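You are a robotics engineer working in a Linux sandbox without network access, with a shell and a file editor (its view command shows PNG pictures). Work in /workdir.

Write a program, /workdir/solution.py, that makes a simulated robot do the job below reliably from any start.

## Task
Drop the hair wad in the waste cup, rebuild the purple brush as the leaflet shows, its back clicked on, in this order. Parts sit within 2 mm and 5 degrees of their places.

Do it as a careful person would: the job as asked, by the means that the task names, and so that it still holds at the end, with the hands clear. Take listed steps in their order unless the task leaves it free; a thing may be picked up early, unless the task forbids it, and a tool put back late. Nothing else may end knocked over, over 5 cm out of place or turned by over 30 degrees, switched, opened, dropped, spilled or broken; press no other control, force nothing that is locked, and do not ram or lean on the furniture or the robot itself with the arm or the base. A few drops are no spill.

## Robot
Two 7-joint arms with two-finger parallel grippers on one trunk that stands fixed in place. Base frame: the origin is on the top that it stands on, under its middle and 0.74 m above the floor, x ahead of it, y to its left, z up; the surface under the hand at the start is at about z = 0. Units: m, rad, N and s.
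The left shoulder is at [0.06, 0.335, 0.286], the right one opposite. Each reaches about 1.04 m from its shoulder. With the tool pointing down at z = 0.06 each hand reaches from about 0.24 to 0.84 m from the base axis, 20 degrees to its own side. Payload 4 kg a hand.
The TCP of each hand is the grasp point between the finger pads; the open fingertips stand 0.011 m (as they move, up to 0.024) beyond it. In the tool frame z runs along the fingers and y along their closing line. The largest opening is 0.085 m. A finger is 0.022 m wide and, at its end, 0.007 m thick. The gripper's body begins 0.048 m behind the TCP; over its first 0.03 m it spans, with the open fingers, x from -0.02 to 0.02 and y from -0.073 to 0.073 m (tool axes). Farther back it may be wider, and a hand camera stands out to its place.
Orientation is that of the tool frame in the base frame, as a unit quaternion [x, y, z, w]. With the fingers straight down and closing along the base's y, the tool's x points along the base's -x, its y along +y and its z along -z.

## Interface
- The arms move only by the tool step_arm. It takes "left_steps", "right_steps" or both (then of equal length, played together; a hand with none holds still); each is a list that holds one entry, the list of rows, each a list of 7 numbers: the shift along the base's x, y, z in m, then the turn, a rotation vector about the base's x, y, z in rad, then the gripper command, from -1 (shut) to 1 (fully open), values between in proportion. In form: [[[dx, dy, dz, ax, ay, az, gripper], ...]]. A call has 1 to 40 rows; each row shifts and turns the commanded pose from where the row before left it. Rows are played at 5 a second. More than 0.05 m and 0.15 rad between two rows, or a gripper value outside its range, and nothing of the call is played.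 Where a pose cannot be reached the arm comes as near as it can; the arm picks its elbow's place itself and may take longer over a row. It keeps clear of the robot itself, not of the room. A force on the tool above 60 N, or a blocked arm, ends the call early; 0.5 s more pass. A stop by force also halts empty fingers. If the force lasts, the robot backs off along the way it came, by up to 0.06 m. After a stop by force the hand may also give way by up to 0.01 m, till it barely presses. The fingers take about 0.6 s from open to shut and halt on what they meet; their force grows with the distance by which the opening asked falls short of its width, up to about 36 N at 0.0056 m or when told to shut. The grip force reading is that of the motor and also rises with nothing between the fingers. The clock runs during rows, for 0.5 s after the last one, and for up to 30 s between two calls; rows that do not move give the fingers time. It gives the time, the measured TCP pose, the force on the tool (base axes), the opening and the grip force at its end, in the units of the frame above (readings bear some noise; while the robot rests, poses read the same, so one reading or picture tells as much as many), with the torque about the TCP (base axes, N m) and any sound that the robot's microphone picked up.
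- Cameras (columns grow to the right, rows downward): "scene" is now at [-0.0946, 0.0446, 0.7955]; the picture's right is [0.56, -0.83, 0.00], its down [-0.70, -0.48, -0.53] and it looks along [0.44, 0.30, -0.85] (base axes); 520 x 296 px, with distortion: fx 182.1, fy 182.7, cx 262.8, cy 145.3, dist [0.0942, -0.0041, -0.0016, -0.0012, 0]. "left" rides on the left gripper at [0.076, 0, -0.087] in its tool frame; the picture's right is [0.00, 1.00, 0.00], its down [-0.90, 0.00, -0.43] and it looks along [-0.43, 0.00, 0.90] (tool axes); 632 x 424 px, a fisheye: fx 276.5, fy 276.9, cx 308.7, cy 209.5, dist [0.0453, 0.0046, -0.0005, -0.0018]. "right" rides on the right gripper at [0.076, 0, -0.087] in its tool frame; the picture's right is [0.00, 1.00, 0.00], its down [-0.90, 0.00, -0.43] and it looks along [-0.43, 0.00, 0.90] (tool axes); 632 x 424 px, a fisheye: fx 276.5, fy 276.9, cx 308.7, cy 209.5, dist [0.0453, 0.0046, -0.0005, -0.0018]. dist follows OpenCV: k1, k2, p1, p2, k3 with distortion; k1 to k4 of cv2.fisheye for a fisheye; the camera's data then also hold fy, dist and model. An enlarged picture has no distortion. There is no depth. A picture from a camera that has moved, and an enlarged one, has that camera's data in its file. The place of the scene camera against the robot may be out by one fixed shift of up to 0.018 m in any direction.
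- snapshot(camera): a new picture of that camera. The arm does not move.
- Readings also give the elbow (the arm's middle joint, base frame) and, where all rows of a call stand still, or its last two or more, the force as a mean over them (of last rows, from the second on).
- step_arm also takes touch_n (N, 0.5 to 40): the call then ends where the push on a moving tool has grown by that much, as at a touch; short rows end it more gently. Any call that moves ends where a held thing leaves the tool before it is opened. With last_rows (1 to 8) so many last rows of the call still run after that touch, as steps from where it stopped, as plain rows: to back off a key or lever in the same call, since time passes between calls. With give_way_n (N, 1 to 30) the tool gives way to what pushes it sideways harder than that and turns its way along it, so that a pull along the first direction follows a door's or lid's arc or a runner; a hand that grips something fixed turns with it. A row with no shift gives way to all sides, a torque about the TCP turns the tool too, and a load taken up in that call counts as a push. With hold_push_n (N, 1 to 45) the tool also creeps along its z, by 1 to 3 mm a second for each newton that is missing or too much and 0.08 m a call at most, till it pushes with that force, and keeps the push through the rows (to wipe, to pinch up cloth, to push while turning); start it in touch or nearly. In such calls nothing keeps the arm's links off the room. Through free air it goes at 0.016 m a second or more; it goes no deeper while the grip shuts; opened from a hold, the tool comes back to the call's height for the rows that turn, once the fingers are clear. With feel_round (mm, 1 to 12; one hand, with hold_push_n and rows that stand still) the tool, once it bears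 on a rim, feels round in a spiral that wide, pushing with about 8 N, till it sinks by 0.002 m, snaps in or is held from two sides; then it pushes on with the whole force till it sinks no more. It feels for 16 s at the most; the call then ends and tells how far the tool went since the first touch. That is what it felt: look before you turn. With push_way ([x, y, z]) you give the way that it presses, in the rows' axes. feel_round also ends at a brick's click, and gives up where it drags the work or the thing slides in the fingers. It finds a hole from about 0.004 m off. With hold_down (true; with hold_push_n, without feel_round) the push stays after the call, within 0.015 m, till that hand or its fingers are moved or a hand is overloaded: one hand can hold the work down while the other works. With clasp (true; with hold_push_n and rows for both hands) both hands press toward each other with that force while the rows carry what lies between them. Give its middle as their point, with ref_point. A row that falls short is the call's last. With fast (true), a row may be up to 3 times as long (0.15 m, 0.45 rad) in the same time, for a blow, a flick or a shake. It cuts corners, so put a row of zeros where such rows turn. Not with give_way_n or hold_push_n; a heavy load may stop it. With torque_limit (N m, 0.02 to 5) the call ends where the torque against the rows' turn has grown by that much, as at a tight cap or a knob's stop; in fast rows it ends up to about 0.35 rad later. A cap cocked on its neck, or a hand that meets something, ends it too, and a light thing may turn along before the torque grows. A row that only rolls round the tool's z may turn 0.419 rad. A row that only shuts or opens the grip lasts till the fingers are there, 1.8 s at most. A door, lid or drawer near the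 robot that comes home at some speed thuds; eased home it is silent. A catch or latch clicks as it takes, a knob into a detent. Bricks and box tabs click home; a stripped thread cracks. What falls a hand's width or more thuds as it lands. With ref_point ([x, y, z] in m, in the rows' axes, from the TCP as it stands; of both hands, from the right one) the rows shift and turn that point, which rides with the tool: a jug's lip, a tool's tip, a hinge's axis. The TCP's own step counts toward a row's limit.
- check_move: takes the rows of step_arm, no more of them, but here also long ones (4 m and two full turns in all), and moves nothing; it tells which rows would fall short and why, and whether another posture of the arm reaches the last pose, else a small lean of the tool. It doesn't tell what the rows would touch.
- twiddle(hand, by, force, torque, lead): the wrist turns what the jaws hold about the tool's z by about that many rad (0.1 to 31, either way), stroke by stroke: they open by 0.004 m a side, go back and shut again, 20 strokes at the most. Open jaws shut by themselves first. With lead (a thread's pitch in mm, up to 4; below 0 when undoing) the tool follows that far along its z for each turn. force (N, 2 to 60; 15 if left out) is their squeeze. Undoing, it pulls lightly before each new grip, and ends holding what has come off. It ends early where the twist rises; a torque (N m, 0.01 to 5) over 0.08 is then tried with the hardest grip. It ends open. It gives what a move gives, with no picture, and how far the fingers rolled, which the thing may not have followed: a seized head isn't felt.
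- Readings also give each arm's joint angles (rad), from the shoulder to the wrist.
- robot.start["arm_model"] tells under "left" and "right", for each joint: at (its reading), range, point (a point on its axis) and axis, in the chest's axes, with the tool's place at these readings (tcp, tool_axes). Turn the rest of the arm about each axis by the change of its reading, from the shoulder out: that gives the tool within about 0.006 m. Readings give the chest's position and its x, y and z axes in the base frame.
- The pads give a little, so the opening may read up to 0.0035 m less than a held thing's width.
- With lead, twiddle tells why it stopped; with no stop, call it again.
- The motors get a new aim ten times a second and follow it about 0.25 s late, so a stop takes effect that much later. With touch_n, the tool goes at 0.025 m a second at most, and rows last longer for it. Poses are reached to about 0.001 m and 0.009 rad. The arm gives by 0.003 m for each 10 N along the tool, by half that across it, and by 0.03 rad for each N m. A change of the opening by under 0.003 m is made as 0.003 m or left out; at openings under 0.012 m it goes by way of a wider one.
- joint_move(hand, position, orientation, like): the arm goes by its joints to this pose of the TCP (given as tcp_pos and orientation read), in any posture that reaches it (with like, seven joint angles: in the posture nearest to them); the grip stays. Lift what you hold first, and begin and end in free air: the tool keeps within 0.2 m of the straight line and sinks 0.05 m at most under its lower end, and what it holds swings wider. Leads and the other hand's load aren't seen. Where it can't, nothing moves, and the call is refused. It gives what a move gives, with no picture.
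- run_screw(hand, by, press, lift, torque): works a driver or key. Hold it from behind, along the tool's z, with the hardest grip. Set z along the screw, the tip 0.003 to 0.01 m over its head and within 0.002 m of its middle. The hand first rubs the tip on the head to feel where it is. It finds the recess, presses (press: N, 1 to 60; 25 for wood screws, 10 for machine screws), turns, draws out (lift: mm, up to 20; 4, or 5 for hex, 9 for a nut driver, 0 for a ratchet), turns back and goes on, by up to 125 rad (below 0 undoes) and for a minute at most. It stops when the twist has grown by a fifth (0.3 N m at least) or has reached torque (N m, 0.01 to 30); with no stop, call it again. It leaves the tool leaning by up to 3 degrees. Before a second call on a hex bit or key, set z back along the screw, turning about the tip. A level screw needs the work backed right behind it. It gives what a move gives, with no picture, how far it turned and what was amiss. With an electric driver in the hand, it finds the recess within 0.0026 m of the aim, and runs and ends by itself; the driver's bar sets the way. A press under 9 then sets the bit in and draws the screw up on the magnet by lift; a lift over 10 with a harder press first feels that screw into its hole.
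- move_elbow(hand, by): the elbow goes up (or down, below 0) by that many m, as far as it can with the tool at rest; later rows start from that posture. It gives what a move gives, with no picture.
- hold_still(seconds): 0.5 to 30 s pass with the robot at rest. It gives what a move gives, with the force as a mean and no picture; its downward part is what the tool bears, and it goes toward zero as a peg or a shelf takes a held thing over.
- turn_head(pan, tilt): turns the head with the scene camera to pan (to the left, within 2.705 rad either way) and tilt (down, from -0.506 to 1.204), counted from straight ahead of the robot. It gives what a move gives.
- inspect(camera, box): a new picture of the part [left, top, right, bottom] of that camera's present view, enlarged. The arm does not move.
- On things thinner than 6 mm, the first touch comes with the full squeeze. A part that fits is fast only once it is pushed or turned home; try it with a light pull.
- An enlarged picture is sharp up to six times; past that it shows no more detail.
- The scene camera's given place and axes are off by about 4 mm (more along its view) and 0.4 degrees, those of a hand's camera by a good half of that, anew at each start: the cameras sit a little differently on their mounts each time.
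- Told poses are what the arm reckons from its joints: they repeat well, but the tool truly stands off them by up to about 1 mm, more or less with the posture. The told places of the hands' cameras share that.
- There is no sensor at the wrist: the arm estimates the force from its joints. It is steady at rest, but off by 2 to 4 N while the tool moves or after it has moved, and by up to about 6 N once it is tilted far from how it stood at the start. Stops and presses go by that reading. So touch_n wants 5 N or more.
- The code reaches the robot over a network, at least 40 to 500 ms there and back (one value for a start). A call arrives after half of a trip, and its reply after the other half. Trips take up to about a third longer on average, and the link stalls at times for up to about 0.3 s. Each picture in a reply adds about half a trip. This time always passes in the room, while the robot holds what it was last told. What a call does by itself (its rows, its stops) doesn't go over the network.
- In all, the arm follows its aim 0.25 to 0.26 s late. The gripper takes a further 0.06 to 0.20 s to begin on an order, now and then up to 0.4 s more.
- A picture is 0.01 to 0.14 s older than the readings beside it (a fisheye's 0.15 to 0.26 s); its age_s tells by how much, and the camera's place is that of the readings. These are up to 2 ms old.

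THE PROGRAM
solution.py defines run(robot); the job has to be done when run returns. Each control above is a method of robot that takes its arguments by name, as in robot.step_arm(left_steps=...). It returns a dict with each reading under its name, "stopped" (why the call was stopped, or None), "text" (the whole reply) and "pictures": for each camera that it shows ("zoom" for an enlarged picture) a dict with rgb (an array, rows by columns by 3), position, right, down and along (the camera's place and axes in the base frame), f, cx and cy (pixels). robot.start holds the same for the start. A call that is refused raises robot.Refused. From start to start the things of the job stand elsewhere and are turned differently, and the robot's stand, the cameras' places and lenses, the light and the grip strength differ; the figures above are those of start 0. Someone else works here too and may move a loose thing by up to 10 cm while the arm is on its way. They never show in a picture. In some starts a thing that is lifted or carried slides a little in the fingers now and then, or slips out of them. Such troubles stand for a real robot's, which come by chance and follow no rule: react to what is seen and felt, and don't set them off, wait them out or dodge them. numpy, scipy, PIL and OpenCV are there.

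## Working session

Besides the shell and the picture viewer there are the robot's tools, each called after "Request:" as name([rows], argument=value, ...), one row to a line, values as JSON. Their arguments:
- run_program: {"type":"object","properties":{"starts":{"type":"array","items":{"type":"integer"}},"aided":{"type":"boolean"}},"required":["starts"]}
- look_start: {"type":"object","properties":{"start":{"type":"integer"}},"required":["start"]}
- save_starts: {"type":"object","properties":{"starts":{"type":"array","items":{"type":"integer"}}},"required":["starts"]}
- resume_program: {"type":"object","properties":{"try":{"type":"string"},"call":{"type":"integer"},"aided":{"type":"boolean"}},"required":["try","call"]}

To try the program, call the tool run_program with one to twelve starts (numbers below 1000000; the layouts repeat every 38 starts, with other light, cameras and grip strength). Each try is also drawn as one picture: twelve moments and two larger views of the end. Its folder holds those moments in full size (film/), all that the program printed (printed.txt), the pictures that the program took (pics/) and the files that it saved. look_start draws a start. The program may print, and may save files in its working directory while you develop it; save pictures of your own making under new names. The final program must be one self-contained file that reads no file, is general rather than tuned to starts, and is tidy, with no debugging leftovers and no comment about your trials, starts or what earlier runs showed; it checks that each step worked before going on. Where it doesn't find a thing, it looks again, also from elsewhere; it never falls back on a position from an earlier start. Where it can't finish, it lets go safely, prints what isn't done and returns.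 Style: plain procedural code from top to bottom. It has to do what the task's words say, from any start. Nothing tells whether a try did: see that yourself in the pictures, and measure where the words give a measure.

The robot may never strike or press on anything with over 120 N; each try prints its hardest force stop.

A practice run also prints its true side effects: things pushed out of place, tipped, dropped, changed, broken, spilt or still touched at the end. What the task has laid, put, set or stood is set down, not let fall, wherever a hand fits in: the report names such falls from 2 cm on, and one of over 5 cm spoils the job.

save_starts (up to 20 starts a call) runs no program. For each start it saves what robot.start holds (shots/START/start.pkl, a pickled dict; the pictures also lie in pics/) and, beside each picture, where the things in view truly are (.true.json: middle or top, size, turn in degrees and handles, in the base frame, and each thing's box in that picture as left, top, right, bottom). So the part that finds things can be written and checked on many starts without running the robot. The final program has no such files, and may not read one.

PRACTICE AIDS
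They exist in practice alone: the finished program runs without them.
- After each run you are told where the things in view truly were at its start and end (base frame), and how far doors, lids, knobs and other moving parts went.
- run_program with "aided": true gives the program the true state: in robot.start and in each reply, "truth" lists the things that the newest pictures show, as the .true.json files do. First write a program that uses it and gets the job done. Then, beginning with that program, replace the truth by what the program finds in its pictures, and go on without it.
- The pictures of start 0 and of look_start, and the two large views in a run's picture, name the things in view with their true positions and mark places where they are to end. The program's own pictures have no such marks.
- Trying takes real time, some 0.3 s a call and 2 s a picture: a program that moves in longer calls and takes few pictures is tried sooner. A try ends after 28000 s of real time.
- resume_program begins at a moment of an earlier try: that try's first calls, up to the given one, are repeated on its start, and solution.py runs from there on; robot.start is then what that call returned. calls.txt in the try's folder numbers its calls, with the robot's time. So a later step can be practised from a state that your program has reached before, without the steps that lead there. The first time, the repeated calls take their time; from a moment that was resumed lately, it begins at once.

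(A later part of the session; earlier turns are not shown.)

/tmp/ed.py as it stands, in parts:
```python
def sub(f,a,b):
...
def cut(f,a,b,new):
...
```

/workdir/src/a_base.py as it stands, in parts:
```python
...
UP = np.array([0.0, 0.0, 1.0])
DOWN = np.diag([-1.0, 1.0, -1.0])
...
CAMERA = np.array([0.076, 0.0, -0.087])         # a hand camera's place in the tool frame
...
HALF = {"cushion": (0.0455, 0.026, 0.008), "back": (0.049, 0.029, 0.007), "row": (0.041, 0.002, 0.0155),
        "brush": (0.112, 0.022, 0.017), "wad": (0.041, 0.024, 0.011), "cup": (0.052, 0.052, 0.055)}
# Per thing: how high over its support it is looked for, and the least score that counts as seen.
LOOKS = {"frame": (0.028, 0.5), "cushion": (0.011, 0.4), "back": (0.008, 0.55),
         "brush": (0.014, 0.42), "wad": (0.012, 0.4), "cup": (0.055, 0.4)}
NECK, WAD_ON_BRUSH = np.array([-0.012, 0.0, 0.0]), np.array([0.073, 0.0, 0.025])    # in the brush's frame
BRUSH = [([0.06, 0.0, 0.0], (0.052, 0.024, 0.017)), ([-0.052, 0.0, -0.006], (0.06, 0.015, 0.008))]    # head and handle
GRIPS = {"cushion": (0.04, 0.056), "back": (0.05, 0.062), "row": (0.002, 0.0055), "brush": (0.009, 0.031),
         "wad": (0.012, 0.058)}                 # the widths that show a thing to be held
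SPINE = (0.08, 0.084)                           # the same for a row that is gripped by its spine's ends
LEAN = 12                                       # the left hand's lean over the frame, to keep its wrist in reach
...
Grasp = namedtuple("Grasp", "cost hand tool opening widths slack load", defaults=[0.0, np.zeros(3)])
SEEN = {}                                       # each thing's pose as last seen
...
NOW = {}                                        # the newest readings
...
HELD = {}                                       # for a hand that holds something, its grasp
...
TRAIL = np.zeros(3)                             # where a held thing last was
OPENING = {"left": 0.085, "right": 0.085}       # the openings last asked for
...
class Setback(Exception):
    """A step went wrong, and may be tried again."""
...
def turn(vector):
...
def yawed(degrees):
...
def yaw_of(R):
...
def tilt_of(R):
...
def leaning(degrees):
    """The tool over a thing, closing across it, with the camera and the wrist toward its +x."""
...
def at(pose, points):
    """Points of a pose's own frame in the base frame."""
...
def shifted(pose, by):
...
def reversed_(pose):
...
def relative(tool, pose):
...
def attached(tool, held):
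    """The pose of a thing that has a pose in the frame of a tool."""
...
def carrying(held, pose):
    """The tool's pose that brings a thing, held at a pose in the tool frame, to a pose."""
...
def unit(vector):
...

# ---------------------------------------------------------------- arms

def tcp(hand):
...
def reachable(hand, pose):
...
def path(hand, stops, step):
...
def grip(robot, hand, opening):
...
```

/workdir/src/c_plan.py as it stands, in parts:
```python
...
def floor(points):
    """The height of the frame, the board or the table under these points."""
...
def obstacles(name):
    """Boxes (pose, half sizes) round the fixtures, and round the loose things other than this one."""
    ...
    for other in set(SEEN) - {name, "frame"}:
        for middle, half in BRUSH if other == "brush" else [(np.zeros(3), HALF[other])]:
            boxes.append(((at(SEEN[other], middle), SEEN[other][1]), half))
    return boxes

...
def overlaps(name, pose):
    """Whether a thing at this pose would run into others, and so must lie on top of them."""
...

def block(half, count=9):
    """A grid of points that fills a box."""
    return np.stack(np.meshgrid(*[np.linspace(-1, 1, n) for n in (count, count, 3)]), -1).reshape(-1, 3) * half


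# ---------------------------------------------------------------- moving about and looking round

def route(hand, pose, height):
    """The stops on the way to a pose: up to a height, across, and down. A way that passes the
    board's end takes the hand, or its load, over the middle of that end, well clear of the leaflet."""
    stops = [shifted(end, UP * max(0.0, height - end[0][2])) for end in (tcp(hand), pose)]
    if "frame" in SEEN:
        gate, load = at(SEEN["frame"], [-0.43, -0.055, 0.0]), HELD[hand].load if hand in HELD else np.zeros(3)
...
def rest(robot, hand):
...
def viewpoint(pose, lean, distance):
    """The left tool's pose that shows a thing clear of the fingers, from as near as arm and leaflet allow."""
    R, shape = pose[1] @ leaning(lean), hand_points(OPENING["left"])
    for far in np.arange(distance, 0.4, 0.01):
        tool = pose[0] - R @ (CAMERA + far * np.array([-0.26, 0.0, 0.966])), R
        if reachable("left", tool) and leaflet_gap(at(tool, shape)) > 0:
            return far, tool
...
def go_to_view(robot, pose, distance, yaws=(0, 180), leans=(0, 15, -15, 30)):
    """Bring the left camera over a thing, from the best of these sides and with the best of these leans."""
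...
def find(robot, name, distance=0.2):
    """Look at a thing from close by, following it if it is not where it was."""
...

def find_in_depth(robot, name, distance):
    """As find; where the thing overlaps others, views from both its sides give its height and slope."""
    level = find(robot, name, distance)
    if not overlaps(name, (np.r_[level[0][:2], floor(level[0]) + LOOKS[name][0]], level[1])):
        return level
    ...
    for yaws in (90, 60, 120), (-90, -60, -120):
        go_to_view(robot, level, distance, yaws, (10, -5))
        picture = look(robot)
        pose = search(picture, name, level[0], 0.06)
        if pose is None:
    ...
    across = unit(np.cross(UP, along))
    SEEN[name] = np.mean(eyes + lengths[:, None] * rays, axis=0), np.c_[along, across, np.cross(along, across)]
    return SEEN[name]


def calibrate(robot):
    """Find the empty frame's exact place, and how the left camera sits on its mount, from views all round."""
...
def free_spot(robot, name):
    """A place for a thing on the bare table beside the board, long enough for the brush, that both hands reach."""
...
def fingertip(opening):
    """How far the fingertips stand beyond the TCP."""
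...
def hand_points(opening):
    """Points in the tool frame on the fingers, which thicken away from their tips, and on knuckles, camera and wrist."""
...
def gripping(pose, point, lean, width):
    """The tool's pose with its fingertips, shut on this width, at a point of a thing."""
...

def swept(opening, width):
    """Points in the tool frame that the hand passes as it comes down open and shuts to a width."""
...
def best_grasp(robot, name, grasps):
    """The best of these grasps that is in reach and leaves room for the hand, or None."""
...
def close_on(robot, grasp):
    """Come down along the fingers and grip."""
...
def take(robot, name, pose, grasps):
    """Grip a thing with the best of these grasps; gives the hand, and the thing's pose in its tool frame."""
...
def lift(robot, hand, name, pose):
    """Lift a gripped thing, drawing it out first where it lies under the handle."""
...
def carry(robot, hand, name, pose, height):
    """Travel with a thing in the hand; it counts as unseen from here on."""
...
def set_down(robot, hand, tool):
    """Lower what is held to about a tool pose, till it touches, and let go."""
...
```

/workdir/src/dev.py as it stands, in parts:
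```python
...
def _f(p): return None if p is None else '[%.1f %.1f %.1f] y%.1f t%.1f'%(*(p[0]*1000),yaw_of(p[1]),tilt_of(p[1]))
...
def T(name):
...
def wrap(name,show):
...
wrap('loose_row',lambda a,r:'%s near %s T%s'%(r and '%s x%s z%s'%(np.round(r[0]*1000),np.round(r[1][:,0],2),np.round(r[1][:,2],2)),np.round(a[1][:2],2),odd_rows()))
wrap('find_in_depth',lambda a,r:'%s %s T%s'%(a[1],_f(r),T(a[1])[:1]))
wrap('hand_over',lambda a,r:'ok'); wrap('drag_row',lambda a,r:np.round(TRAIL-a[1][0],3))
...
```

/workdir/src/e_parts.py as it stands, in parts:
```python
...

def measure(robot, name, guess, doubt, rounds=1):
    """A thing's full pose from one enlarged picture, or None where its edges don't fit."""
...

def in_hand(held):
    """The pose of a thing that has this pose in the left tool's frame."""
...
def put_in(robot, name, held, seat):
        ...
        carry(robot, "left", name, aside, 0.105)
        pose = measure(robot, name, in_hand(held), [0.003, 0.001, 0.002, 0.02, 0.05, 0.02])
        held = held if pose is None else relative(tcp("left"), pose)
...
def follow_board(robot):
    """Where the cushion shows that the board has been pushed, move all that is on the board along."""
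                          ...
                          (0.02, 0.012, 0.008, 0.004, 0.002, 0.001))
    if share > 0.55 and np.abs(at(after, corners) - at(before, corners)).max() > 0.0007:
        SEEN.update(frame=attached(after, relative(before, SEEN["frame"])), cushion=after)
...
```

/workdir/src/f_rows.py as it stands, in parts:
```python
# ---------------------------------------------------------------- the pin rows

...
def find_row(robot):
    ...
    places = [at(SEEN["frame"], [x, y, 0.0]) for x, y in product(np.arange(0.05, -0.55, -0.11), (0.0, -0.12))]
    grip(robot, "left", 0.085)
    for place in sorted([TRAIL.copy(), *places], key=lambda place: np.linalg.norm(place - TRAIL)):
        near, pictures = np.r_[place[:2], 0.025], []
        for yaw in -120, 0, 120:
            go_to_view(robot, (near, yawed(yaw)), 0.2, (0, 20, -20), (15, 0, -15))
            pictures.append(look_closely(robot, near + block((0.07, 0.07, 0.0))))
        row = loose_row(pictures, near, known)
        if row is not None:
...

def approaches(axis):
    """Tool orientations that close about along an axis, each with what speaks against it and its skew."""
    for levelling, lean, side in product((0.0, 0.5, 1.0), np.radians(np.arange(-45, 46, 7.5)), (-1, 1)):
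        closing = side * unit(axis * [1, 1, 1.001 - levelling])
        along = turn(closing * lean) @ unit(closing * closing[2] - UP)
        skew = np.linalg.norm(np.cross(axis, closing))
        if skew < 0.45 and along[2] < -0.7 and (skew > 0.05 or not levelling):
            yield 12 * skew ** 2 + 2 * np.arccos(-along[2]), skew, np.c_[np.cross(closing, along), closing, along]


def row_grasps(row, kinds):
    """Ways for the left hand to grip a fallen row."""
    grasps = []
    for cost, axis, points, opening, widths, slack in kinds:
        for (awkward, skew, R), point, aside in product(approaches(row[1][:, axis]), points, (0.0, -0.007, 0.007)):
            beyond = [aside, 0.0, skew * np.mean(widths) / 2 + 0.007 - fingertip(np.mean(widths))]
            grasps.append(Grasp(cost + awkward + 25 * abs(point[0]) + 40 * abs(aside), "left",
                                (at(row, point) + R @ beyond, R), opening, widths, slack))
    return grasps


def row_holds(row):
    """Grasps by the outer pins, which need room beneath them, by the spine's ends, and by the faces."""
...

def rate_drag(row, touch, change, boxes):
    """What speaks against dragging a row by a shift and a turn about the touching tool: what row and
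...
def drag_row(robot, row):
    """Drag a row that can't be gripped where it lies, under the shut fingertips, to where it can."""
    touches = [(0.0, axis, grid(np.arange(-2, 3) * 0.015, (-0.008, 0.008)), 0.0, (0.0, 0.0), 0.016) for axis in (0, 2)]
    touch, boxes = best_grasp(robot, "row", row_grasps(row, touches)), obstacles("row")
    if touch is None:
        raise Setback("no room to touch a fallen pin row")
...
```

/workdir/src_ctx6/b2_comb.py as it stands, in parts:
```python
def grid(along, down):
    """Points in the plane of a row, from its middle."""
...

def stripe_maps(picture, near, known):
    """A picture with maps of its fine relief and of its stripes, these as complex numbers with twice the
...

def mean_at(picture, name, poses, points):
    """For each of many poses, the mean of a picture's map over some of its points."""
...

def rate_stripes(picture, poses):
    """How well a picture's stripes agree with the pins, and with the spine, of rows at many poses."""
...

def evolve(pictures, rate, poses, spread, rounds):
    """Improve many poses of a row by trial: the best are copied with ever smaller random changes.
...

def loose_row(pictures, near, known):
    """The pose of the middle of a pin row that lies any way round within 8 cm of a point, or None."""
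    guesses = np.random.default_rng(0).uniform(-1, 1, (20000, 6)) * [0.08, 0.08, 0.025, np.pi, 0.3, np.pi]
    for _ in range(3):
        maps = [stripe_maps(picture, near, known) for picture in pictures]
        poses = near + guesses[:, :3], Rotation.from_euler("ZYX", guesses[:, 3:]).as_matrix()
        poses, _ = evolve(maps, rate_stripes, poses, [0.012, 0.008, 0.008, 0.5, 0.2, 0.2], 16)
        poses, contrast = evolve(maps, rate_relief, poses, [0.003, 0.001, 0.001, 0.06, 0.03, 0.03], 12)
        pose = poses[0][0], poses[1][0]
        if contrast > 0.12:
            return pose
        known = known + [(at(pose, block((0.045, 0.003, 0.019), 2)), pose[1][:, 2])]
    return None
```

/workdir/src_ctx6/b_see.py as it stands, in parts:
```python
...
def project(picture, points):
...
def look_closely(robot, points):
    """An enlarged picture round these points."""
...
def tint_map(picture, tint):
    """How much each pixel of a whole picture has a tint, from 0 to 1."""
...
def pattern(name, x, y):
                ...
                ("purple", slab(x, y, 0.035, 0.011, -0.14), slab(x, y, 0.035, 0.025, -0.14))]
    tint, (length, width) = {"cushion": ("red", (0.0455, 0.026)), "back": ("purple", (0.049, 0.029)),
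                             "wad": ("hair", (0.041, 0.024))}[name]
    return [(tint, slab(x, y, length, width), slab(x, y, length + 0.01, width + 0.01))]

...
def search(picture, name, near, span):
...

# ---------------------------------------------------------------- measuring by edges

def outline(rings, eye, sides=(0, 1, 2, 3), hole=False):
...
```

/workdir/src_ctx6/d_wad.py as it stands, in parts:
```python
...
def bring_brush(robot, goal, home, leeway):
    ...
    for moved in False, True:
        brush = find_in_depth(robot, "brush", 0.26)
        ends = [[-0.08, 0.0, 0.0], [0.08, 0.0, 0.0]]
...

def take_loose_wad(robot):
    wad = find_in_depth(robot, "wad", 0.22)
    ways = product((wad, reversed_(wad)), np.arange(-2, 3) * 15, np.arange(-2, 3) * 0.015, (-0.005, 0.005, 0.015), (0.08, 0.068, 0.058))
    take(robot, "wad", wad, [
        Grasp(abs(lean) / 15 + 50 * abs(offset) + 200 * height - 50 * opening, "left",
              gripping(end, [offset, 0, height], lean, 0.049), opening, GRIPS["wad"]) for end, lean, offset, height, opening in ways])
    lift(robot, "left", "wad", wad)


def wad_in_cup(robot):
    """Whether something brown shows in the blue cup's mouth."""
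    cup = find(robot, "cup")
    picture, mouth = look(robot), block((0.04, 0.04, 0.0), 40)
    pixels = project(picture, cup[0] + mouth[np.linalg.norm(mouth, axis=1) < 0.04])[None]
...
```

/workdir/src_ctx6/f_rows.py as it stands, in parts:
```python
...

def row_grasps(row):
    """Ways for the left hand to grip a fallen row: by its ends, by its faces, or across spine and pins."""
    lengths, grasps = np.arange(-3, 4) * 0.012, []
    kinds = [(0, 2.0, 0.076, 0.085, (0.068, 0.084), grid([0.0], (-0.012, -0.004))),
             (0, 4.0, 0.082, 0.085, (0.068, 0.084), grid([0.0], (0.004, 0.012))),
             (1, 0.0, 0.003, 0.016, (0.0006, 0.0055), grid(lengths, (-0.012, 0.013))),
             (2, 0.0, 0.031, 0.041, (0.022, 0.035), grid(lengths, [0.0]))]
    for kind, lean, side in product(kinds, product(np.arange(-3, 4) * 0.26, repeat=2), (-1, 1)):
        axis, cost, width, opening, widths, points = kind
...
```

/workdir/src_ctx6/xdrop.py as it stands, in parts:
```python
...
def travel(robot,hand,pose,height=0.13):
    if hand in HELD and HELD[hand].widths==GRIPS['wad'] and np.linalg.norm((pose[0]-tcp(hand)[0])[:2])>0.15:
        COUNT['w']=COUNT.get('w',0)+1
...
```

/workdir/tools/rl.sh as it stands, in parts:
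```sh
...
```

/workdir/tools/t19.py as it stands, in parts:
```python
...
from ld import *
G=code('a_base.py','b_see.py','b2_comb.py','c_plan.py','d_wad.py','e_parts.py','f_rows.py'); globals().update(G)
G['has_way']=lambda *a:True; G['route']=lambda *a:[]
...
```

```bash
cd /workdir
python3 - <<'E'
import sys; sys.path.insert(0,'tools')
from ed import *
sub('e_parts.py','if share > 0.55 and np.abs(at(after','if share > 0.7 and np.abs(at(after')
# generic evolve
cut('b2_comb.py','def evolve','def loose_row','''def rate_row(pictures, rate, poses):
    """How well pictures show the pins, and the spine, of rows at many poses; a view of the pins counts as it faces them."""
    rays = poses[0] - np.array([[picture["position"]] for picture in pictures])
    facing = np.abs(np.sum(poses[1][:, :, 1] * rays, 2)) / np.linalg.norm(rays, axis=2)
    pins, spine = np.moveaxis([rate(picture, poses) for picture in pictures], 1, 0)
    return np.sum(facing * pins + 0.3 * spine, 0) / np.sum(facing + 0.3, 0), np.average(pins, 0, facing)


''')
cut('b2_comb.py','def loose_row',None,'''def loose_row(pictures, near, known):
    """The pose of the middle of a pin row that lies any way round within 8 cm of a point, or None."""
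    for _ in range(3):
        maps = [stripe_maps(picture, near, known) for picture in pictures]
        poses = scattered(near, [0.08, 0.08, 0.025, np.pi, 0.3, np.pi])
        poses = evolve(lambda poses: rate_row(maps, rate_stripes, poses)[0], poses, [0.012, 0.008, 0.008, 0.5, 0.2, 0.2], 16)
        poses = evolve(lambda poses: rate_row(maps, rate_relief, poses)[0], poses, [0.003, 0.001, 0.001, 0.06, 0.03, 0.03], 12)
        pose = poses[0][0], poses[1][0]
        if rate_row(maps, rate_relief, poses)[1][0] > 0.12:
            return pose
        known = known + [(at(pose, block((0.045, 0.003, 0.019), 2)), pose[1][:, 2])]
    return None


''')
cut('b2_comb.py','def mean_at','def rate_stripes','')
sub('b_see.py','''# ---------------------------------------------------------------- measuring by edges
''','''# ---------------------------------------------------------------- things that lie askew

def scattered(near, ranges):
    """Many random poses round a point, within ranges of x, y, z, yaw, pitch and roll."""
    guesses = np.random.default_rng(0).uniform(-1, 1, (20000, 6)) * ranges
    return near + guesses[:, :3], Rotation.from_euler("ZYX", guesses[:, 3:]).as_matrix()


def evolve(rate, poses, spread, rounds):
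    """Improve many poses by trial: the best rated are copied with ever smaller random changes. The best comes first."""
    random = np.random.default_rng(0)
    for shrink in 0.85 ** np.arange(rounds):
        best = np.argsort(-rate(poses))[np.arange(2000) % 100]
        change = random.normal(size=(2000, 6)) * spread * shrink * (random.random((2000, 6)) < 0.5)
        change[:100] = 0
        poses = poses[0][best] + (poses[1][best] @ change[:, :3, None])[..., 0], poses[1][best] @ turn(change[:, 3:])
    return poses


def mean_at(picture, name, poses, points):
    """For each of many poses, the mean of a picture's map over some of its points."""
    pixels = project(picture, poses[0][:, None] + points @ poses[1].transpose(0, 2, 1))
    return map_coordinates(picture[name], [pixels[..., 1], pixels[..., 0]], order=1).mean(1)


def rate_box(pictures, half, poses):
    """For a box at many poses, the evidence within its outline in pictures, summed face by face."""
    total, face = 0.0, np.array(list(product((-1, 1), *[np.linspace(-0.85, 0.85, 5)] * 2)))
    for picture, axis in product(pictures, range(3)):
        rays = poses[0] - picture["position"]
        area = np.abs(np.sum(poses[1][:, :, axis] * rays, 1)) / np.linalg.norm(rays, axis=1) ** 3 / half[axis]
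        total = total + area * mean_at(picture, "evidence", poses, np.roll(face, axis, 1) * half)
    return total


def loose_box(pictures, name, near):
    """The pose of the wad, the cushion or the back, however it lies near a point, from its tint in several pictures."""
    maps = [dict(picture, evidence=gaussian_filter(tint_map(picture, TINTS[name]), 2) - 0.4) for picture in pictures]
    poses = scattered(near, [0.03, 0.03, 0.03, np.pi, 1.0, np.pi / 2])
    places, turns = evolve(lambda poses: rate_box(maps, HALF[name], poses), poses, [0.006] * 3 + [0.3, 0.2, 0.2], 18)
    return places[0], turns[0] if turns[0, 2, 2] > 0 else turns[0] @ DOWN


# ---------------------------------------------------------------- measuring by edges
''')
sub('b_see.py','''    tint, (length, width) = {"cushion": ("red", (0.0455, 0.026)), "back": ("purple", (0.049, 0.029)),
                             "wad": ("hair", (0.041, 0.024))}[name]
    return [(tint, slab(''','''    length, width, _ = HALF[name]
    return [(TINTS[name], slab(''')
sub('a_base.py','''"wad": (0.041, 0.024, 0.011), "cup": (0.052, 0.052, 0.055)}
''','''"wad": (0.041, 0.024, 0.011)}
# The things that are not one box, as several: (middle, yaw, half sizes).
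SHAPES = {"brush": [((0.06, 0.0, 0.0), 0, (0.052, 0.024, 0.017)), ((-0.052, 0.0, -0.006), 0, (0.06, 0.015, 0.008))],
          "cup": [((0.0, 0.0, -0.025), yaw, (0.051, 0.021, 0.031)) for yaw in (0, 45, 90, 135)]}
TINTS = {"cushion": "red", "back": "purple", "wad": "hair"}
''')
cut('a_base.py','BRUSH = [','GRIPS = ','')
sub('c_plan.py','''        for middle, half in BRUSH if other == "brush" else [(np.zeros(3), HALF[other])]:
            boxes.append(((at(SEEN[other], middle), SEEN[other][1]), half))''','''        for middle, yaw, half in SHAPES.get(other) or [(np.zeros(3), 0, HALF[other])]:
            boxes.append((attached(SEEN[other], (middle, yawed(yaw))), half))''')
sub('c_plan.py','''    R, shape = pose[1] @ leaning(lean), hand_points(OPENING["left"])
    for far in np.arange(distance, 0.4, 0.01):
        tool = pose[0] - R @ (CAMERA + far * np.array([-0.26, 0.0, 0.966])), R''','''    R, shape = pose[1] @ leaning(lean), hand_points(OPENING["left"])
    sight = unit(np.array([-0.05 if "left" in HELD else -0.27, 0.0, 1.0]))
    for far in np.arange(distance, 0.4, 0.01):
        tool = pose[0] - R @ (CAMERA + far * sight), R''')
sub('c_plan.py','shows a thing clear of the fingers,','shows a thing clear of the fingers and their load,')
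sub('c_plan.py','''def calibrate(robot):''','''def views_round(robot, point, take_picture):
    """Pictures of a point from three sides."""
    grip(robot, "left", 0.085)
    pictures = []
    for yaw in -120, 0, 120:
        go_to_view(robot, (point, yawed(yaw)), 0.2, (0, 20, -20), (15, 0, -15))
        pictures.append(take_picture(robot))
    return pictures


def locate(robot, name):
    """The pose of the wad, the cushion or the back, however it lies."""
    near = np.r_[find(robot, name)[0][:2], 0.03]
    SEEN[name] = loose_box(views_round(robot, near, look), name, near)
    return SEEN[name]


def calibrate(robot):''')
sub('f_rows.py','''    grip(robot, "left", 0.085)
    for place in sorted([TRAIL.copy(), *places], key=lambda place: np.linalg.norm(place - TRAIL)):
        near, pictures = np.r_[place[:2], 0.025], []
        for yaw in -120, 0, 120:
            go_to_view(robot, (near, yawed(yaw)), 0.2, (0, 20, -20), (15, 0, -15))
            pictures.append(look_closely(robot, near + block((0.07, 0.07, 0.0))))
''','''    for place in sorted([TRAIL.copy(), *places], key=lambda place: np.linalg.norm(place - TRAIL)):
        near = np.r_[place[:2], 0.025]
        pictures = views_round(robot, near, lambda robot: look_closely(robot, near + block((0.07, 0.07, 0.0))))
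''')
# generic grasps
cut('f_rows.py','def approaches','def rate_drag','''def row_grasps(row):
    """Grasps on a fallen row: by the outer pins, which needs room beneath them, by the spine's ends, and by the faces."""
    return (grasps_on(row, 0, grid([0.0], (0.009, 0.0, -0.011)), 0.085, (0.073, 0.084), 0.005)
            + grasps_on(row, 0, grid([0.0], [0.014]), 0.085, SPINE, 0.009, 0.5)
            + grasps_on(row, 1, grid(np.arange(-2, 3) * 0.016, (-0.013, 0.014)), 0.016, (0.0006, 0.0055), 0.005))


''')
sub('f_rows.py','''    touches = [(0.0, axis, grid(np.arange(-2, 3) * 0.015, (-0.008, 0.008)), 0.0, (0.0, 0.0), 0.016) for axis in (0, 2)]
    touch, boxes = best_grasp(robot, "row", row_grasps(row, touches)), obstacles("row")
''','''    points = grid(np.arange(-2, 3) * 0.015, (-0.008, 0.008))
    touches = [touch for axis in (0, 2) for touch in grasps_on(row, axis, points, 0.0, (0.0, 0.0), 0.016)]
    touch, boxes = best_grasp(robot, "row", touches), obstacles("row")
''')
sub('f_rows.py','row_holds(row)','row_grasps(row)')
sub('c_plan.py','''def swept(opening, width):''','''def approaches(axis):
    """Tool orientations that close about along an axis, each with what speaks against it and its skew."""
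    for levelling, lean, side in product((0.0, 0.5, 1.0), np.radians(np.arange(-45, 46, 7.5)), (-1, 1)):
        closing = side * unit(axis * [1, 1, 1.001 - levelling])
        along = turn(closing * lean) @ unit(closing * closing[2] - UP)
        skew = np.linalg.norm(np.cross(axis, closing))
        if skew < 0.45 and along[2] < -0.7 and (skew > 0.05 or not levelling):
            yield 12 * skew ** 2 + 2 * np.arccos(-along[2]), skew, np.c_[np.cross(closing, along), closing, along]


def grasps_on(pose, axis, points, opening, widths, slack=0.0, cost=0.0):
    """The left hand's grasps that close along one of a thing's own axes, the fingertips 7 mm past one of its points."""
    grasps, width = [], np.mean(widths)
    for (awkward, skew, R), point, aside in product(approaches(pose[1][:, axis]), points, [0.0] if axis else [0.0, -0.007, 0.007]):
        tool = at(pose, point) + R @ [aside, 0.0, skew * width / 2 + 0.007 - fingertip(width)], R
        grasps.append(Grasp(cost + awkward + 35 * (abs(point[0]) + abs(aside)), "left", tool, opening, widths, slack))
    return grasps


def swept(opening, width):''')
cut('b2_comb.py','def grid','def stripe_maps','')
sub('a_base.py','''# ---------------------------------------------------------------- arms
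''','''def block(half, count=9):
    """A grid of points that fills a box."""
    return np.stack(np.meshgrid(*[np.linspace(-1, 1, n) for n in (count, count, 3)]), -1).reshape(-1, 3) * half


def grid(along, heights):
    """Points in the upright plane through a thing's length, from its middle."""
    return np.array([[x, 0.0, z] for x in along for z in heights])


# ---------------------------------------------------------------- arms
''')
cut('c_plan.py','def block(','# ------','')
cut('d_wad.py','def take_loose_wad','def wad_in_cup','''def take_loose_wad(robot):
    """Take the wad across its width or, where it stands on edge, across its thickness."""
    wad, offsets, grasps = locate(robot, "wad"), np.arange(-2, 3) * 0.014, []
    for height, spare in product((0.0, 0.005, 0.01), (0.026, 0.012)):
        cost = 400 * height - 40 * spare
        grasps += grasps_on(wad, 1, grid(offsets, [height]), 0.049 + spare, (0.038, 0.06), 0.004, cost)
        edge = grid(offsets, [0.0]) + [0.0, np.sign(wad[1][2, 1]) * (0.013 + height), 0.0]
        grasps += grasps_on(wad, 2, edge, 0.021 + spare, (0.01, 0.032), 0.004, cost)
    take(robot, "wad", wad, grasps)
    lift(robot, "left", "wad", wad)


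''')
cut('e_parts.py','def measure(','def in_hand','''def measure(robot, name, guess, doubt, least):
    """A thing's full pose from one enlarged picture, or None where less than a share of its edges fits."""
    picture = look_closely(robot, at(guess, block((0.06, 0.04, 0.008))))
    if "left" in HELD:
        picture["squeezed"] = NOW["left_gripper_width"]
    pose, _, share = fit([picture], name, guess, doubt)
    if share < 0.95 and "left" not in HELD:
        pose, _, share = fit([picture], name, pose, doubt)
    return pose if share > least else None


def lying(robot, name):
    """The pose of a part that lies about, maybe tilted over an edge."""
    pose = measure(robot, name, find(robot, name, 0.17), [0.01, 0.01, 0.02, 0.3, 0.3, 0.1], 0.75) or locate(robot, name)
    underside = at(pose, block(HALF[name]) * [0.9, 0.8, 0] - UP * HALF[name][2])
    hover = np.min(underside[:, 2] - floor(underside))
    SEEN[name] = shifted(pose, -hover * UP) if abs(hover) < 0.004 else pose
    return SEEN[name]


def lay_out(robot, name):
    """Lay a part level on the free table, lengthwise as the frame lies, with whichever hand gets at it."""
    spot = free_spot(robot, name) + UP * HALF[name][2], SEEN["frame"][1]
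    pose, grasps = lying(robot, name), []
    for depth, spare in product((0.0, 0.003), (0.018, 0.009)):
        points = grid(np.arange(-3, 4) * 0.012, [HALF[name][2] - depth])
        grasps += grasps_on(pose, 1, points, 2 * HALF[name][1] + spare, GRIPS[name], 0.002, -200 * depth - 100 * spare)
    rest(robot, "left")
    hand, held = take(robot, name, pose, [grasp._replace(hand=hand) for grasp in grasps for hand in ("left", "right")
                                          if grasp.tool[1][:, 2] @ pose[1][:, 2] < -0.65])
    there = max((carrying(held, end) for end in (spot, reversed_(spot))), key=lambda tool: reachable(hand, tool))
    lift(robot, hand, name, pose)
    carry(robot, hand, name, shifted(there, 0.03 * UP), 0.1)
    set_down(robot, hand, there)
    SEEN[name] = spot


def take_part(robot, name):
    """Get a part into the left hand, held as it is to be put in; gives its pose in the tool frame."""
    height, width = {"cushion": 0.0035, "back": -0.001}[name], 2 * HALF[name][1]
    for _ in range(2):
        pose = lying(robot, name)
        grasp = best_grasp(robot, name, [Grasp(0, "left", gripping(end, height * UP, LEAN, width), width + 0.016, GRIPS[name])
                                         for end in (pose, reversed_(pose))])
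        if grasp is not None and tilt_of(pose[1]) < 5:
            close_on(robot, grasp)
            pose = pose if pose[1][:, 0] @ grasp.tool[1][:, 0] > 0 else reversed_(pose)
            held = relative(tcp("left"), pose)
            lift(robot, "left", name, pose)
            return held
        lay_out(robot, name)
    raise Setback(f"the {name} does not lie so that the left hand can take it")


''')
sub('e_parts.py','[0.003, 0.001, 0.002, 0.02, 0.05, 0.02])','[0.003, 0.001, 0.002, 0.02, 0.05, 0.02], 0.55)')
sub('c_plan.py','''def find_in_depth(robot, name, distance):
    """As find; where the thing overlaps others, views from both its sides give its height and slope."""
    level = find(robot, name, distance)
    if not overlaps(name, (np.r_[level[0][:2], floor(level[0]) + LOOKS[name][0]], level[1])):''','''def find_brush(robot):
    """The yellow brush's pose; where it overlaps other things, views from both its sides give its height and slope."""
    level = find(robot, "brush", 0.26)
    if not overlaps("brush", (np.r_[level[0][:2], floor(level[0]) + LOOKS["brush"][0]], level[1])):''')
sub('c_plan.py','go_to_view(robot, level, distance, yaws, (10, -5))','go_to_view(robot, level, 0.26, yaws, (10, -5))')
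sub('c_plan.py','search(picture, name, level[0], 0.06)','search(picture, "brush", level[0], 0.06)')
sub('c_plan.py','''    SEEN[name] = np.mean(eyes + lengths[:, None] * rays, axis=0), np.c_[along, across, np.cross(along, across)]
    return SEEN[name]''','''    SEEN["brush"] = np.mean(eyes + lengths[:, None] * rays, axis=0), np.c_[along, across, np.cross(along, across)]
    return SEEN["brush"]''')
sub('d_wad.py','find_in_depth(robot, "brush", 0.26)','find_brush(robot)')
sub('dev.py',"wrap('find_in_depth',lambda a,r:'%s %s T%s'%(a[1],_f(r),T(a[1])[:1]))","wrap('find_brush',lambda a,r:'%s T%s'%(_f(r),T('brush')[:1])); wrap('locate',lambda a,r:'%s %s T%s'%(a[1],_f(r),T(a[1])[:1]))")
sub('xdrop.py',"HELD[hand].widths==GRIPS['wad'] and","HELD[hand].widths[1] in (0.058,0.06,0.032) and")
E
sed -i 's/row_holds/row_grasps/g' tools/t16.py tools/t19.py
tools/build.sh g_main.py; grep -h "fit cushion\|fit back" runs/024*/log.txt runs/027*/log.txt runs/032*/log.txt | awk '{for(i=1;i<=NF;i++) if($i=="share") print $4,$(i+1)}' | sort | uniq -c | awk '$3<0.9' | tr '\n' ';'
```

```text
      1 back 0.74;      3 back 0.80;      4 back 0.82;      1 back 0.83;      1 back 0.86;      1 back 0.87;      1 back 0.89;      1 cushion 0.14;      1 cushion 0.16;      1 cushion 0.32;      1 cushion 0.34;      2 cushion 0.54;      3 cushion 0.55;      2 cushion 0.58;      6 cushion 0.59;      3 cushion 0.61;      1 cushion 0.64;      2 cushion 0.66;      1 cushion 0.68;      1 cushion 0.74;      1 cushion 0.76;      2 cushion 0.79;      1 cushion 0.80;      1 cushion 0.83;     24 cushion 0.87;     26 cushion 0.88;     28 cushion 0.89;
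```

```bash
cd /workdir; cat > tools/t20.py <<'E'
import sys,time; sys.path.insert(0,'/workdir/tools')
from ld import *
globals().update(code('a_base.py','b_see.py','b2_comb.py','c_plan.py'))
cases=[('026_start2','wad',[114,118,122]),('026_start37','wad',[93,97,101]),('026_start25','wad',[134,138,142]),('026_start17','wad',[129,133,136]),('025_start2','wad',[138,142,146]),
 ('027_start13','cushion',[36,40,50]),('027_start11','cushion',[39,43,51]),('027_start3','cushion',[42,46,55])]
if len(sys.argv)>1:
    cases=[]
    for d,n,l in logged('runs/'+sys.argv[1],'locate'):
        ns=sorted(int(os.path.basename(f)[1:-4]) for f in glob.glob(d+'/p*.pkl')); cases.append((d[5:],l.split()[3],[m for m in ns if m<=n][-3:]))
    cases=[cases[int(i)] for i in sys.argv[2:]] or cases
ims=[]
for d,name,ns in cases:
    ps=[pk(f'runs/{d}/p{n:03d}.pkl') for n in ns]; SEEN.update(ps[-1]['seen']); T=tr(ps[-1],{'back':'brush back'}.get(name,name))[0]; near=np.r_[T[0][:2]+0.008,0.03]
    t0=time.time(); pose=loose_box(ps,name,near)
    print(d,ns[-1],name,'%.1fs'%(time.time()-t0),np.round((pose[0]-T[0])*1000,1),'yaw %.0f'%((yaw_of(pose[1])-T[1]+90)%180-90),'tilt %.0f'%tilt_of(pose[1]),T[2])
    for p in (ps+ps)[:3]:
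        im=bright(p['rgb']); c=block(HALF[name],2).reshape(2,2,3,3)[:,:,::2].reshape(-1,3); q=project(p,at(pose,c)); u,v=np.clip(np.int32(q.mean(0)),100,[530,324])
        im=cv2.resize(im[v-100:v+100,u-100:u+100],(320,320),interpolation=cv2.INTER_CUBIC); q=(q-[u-100,v-100]+.5)*1.6-.5
        for i in range(8):
            for j in range(i):
                if np.sum(c[i]!=c[j])==1: cv2.line(im,tuple(np.int32(q[i]*16)),tuple(np.int32(q[j]*16)),(0,255,0),1,cv2.LINE_AA,4)
        ims.append(im)
tile(ims,6,w=240)
E
python3 tools/t20.py
```

```text
026_start2 122 wad 4.8s [  0.6  -1.8 -12.9] yaw 1 tilt 55 2
026_start37 101 wad 4.9s [ 9.7  4.1 -9.7] yaw -64 tilt 80 68
026_start25 142 wad 5.0s [ -0.7   0.5 -10.6] yaw 12 tilt 28 152
026_start17 136 wad 5.0s [ 3.3 -2.9 -9.8] yaw 4 tilt 87 94
025_start2 146 wad 5.0s [ 1.3 -0.9 -8.1] yaw 1 tilt 83 70
027_start13 50 cushion 4.8s [-2.6  0.5 -2.2] yaw 1 tilt 40 40
027_start11 51 cushion 5.0s [-1.3  1.4 -1.1] yaw -1 tilt 41 41
027_start3 55 cushion 4.7s [3.9 0.9 8. ] yaw -0 tilt 19 16
```

```bash
cd /workdir; ls; ls src tools; wc -l src/*.py
```

```text
__pycache__
pics
runs
shots
solution.py
src
src_ctx2
src_ctx3
src_ctx4
src_ctx5
src_ctx6
start0
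tools
view
src:
a_base.py
b2_comb.py
b_see.py
c_plan.py
d_wad.py
dev.py
e_parts.py
f_rows.py
g_main.py
x1.py
x10.py
x2.py
x3.py
x4.py
x5.py
x6.py
x7.py
x8.py
x9.py
x_survey.py
xa.py
xb.py
xc.py
xdrop.py
xlib.py
xmain.py

tools:
build.sh
cal1.py
cal2.py
cat.py
col.py
e1.py
e2.py
e3.py
e4.py
e5.py
e6.py
e7.py
ed.py
explib.py
kin.py
ld.py
mock.py
mont.py
motion.py
names.py
rect.py
rl.sh
t1.py
t10.py
t11.py
t12.py
t13.py
t14.py
t15.py
t16.py
t17.py
t18.py
t19.py
t2.py
t20.py
t3.py
t4.py
t5.py
t6.py
t7.py
t8.py
t9.py
toy.py
vis.py
wb.py
  250 src/a_base.py
   59 src/b2_comb.py
  332 src/b_see.py
  367 src/c_plan.py
  107 src/d_wad.py
   79 src/dev.py
  162 src/e_parts.py
  182 src/f_rows.py
   49 src/g_main.py
   18 src/x1.py
   28 src/x10.py
   19 src/x2.py
   21 src/x3.py
   24 src/x4.py
   15 src/x5.py
    6 src/x6.py
    7 src/x7.py
   33 src/x8.py
   21 src/x9.py
   11 src/x_survey.py
    7 src/xa.py
   16 src/xb.py
   13 src/xc.py
   24 src/xdrop.py
    5 src/xlib.py
   26 src/xmain.py
 1881 total
```

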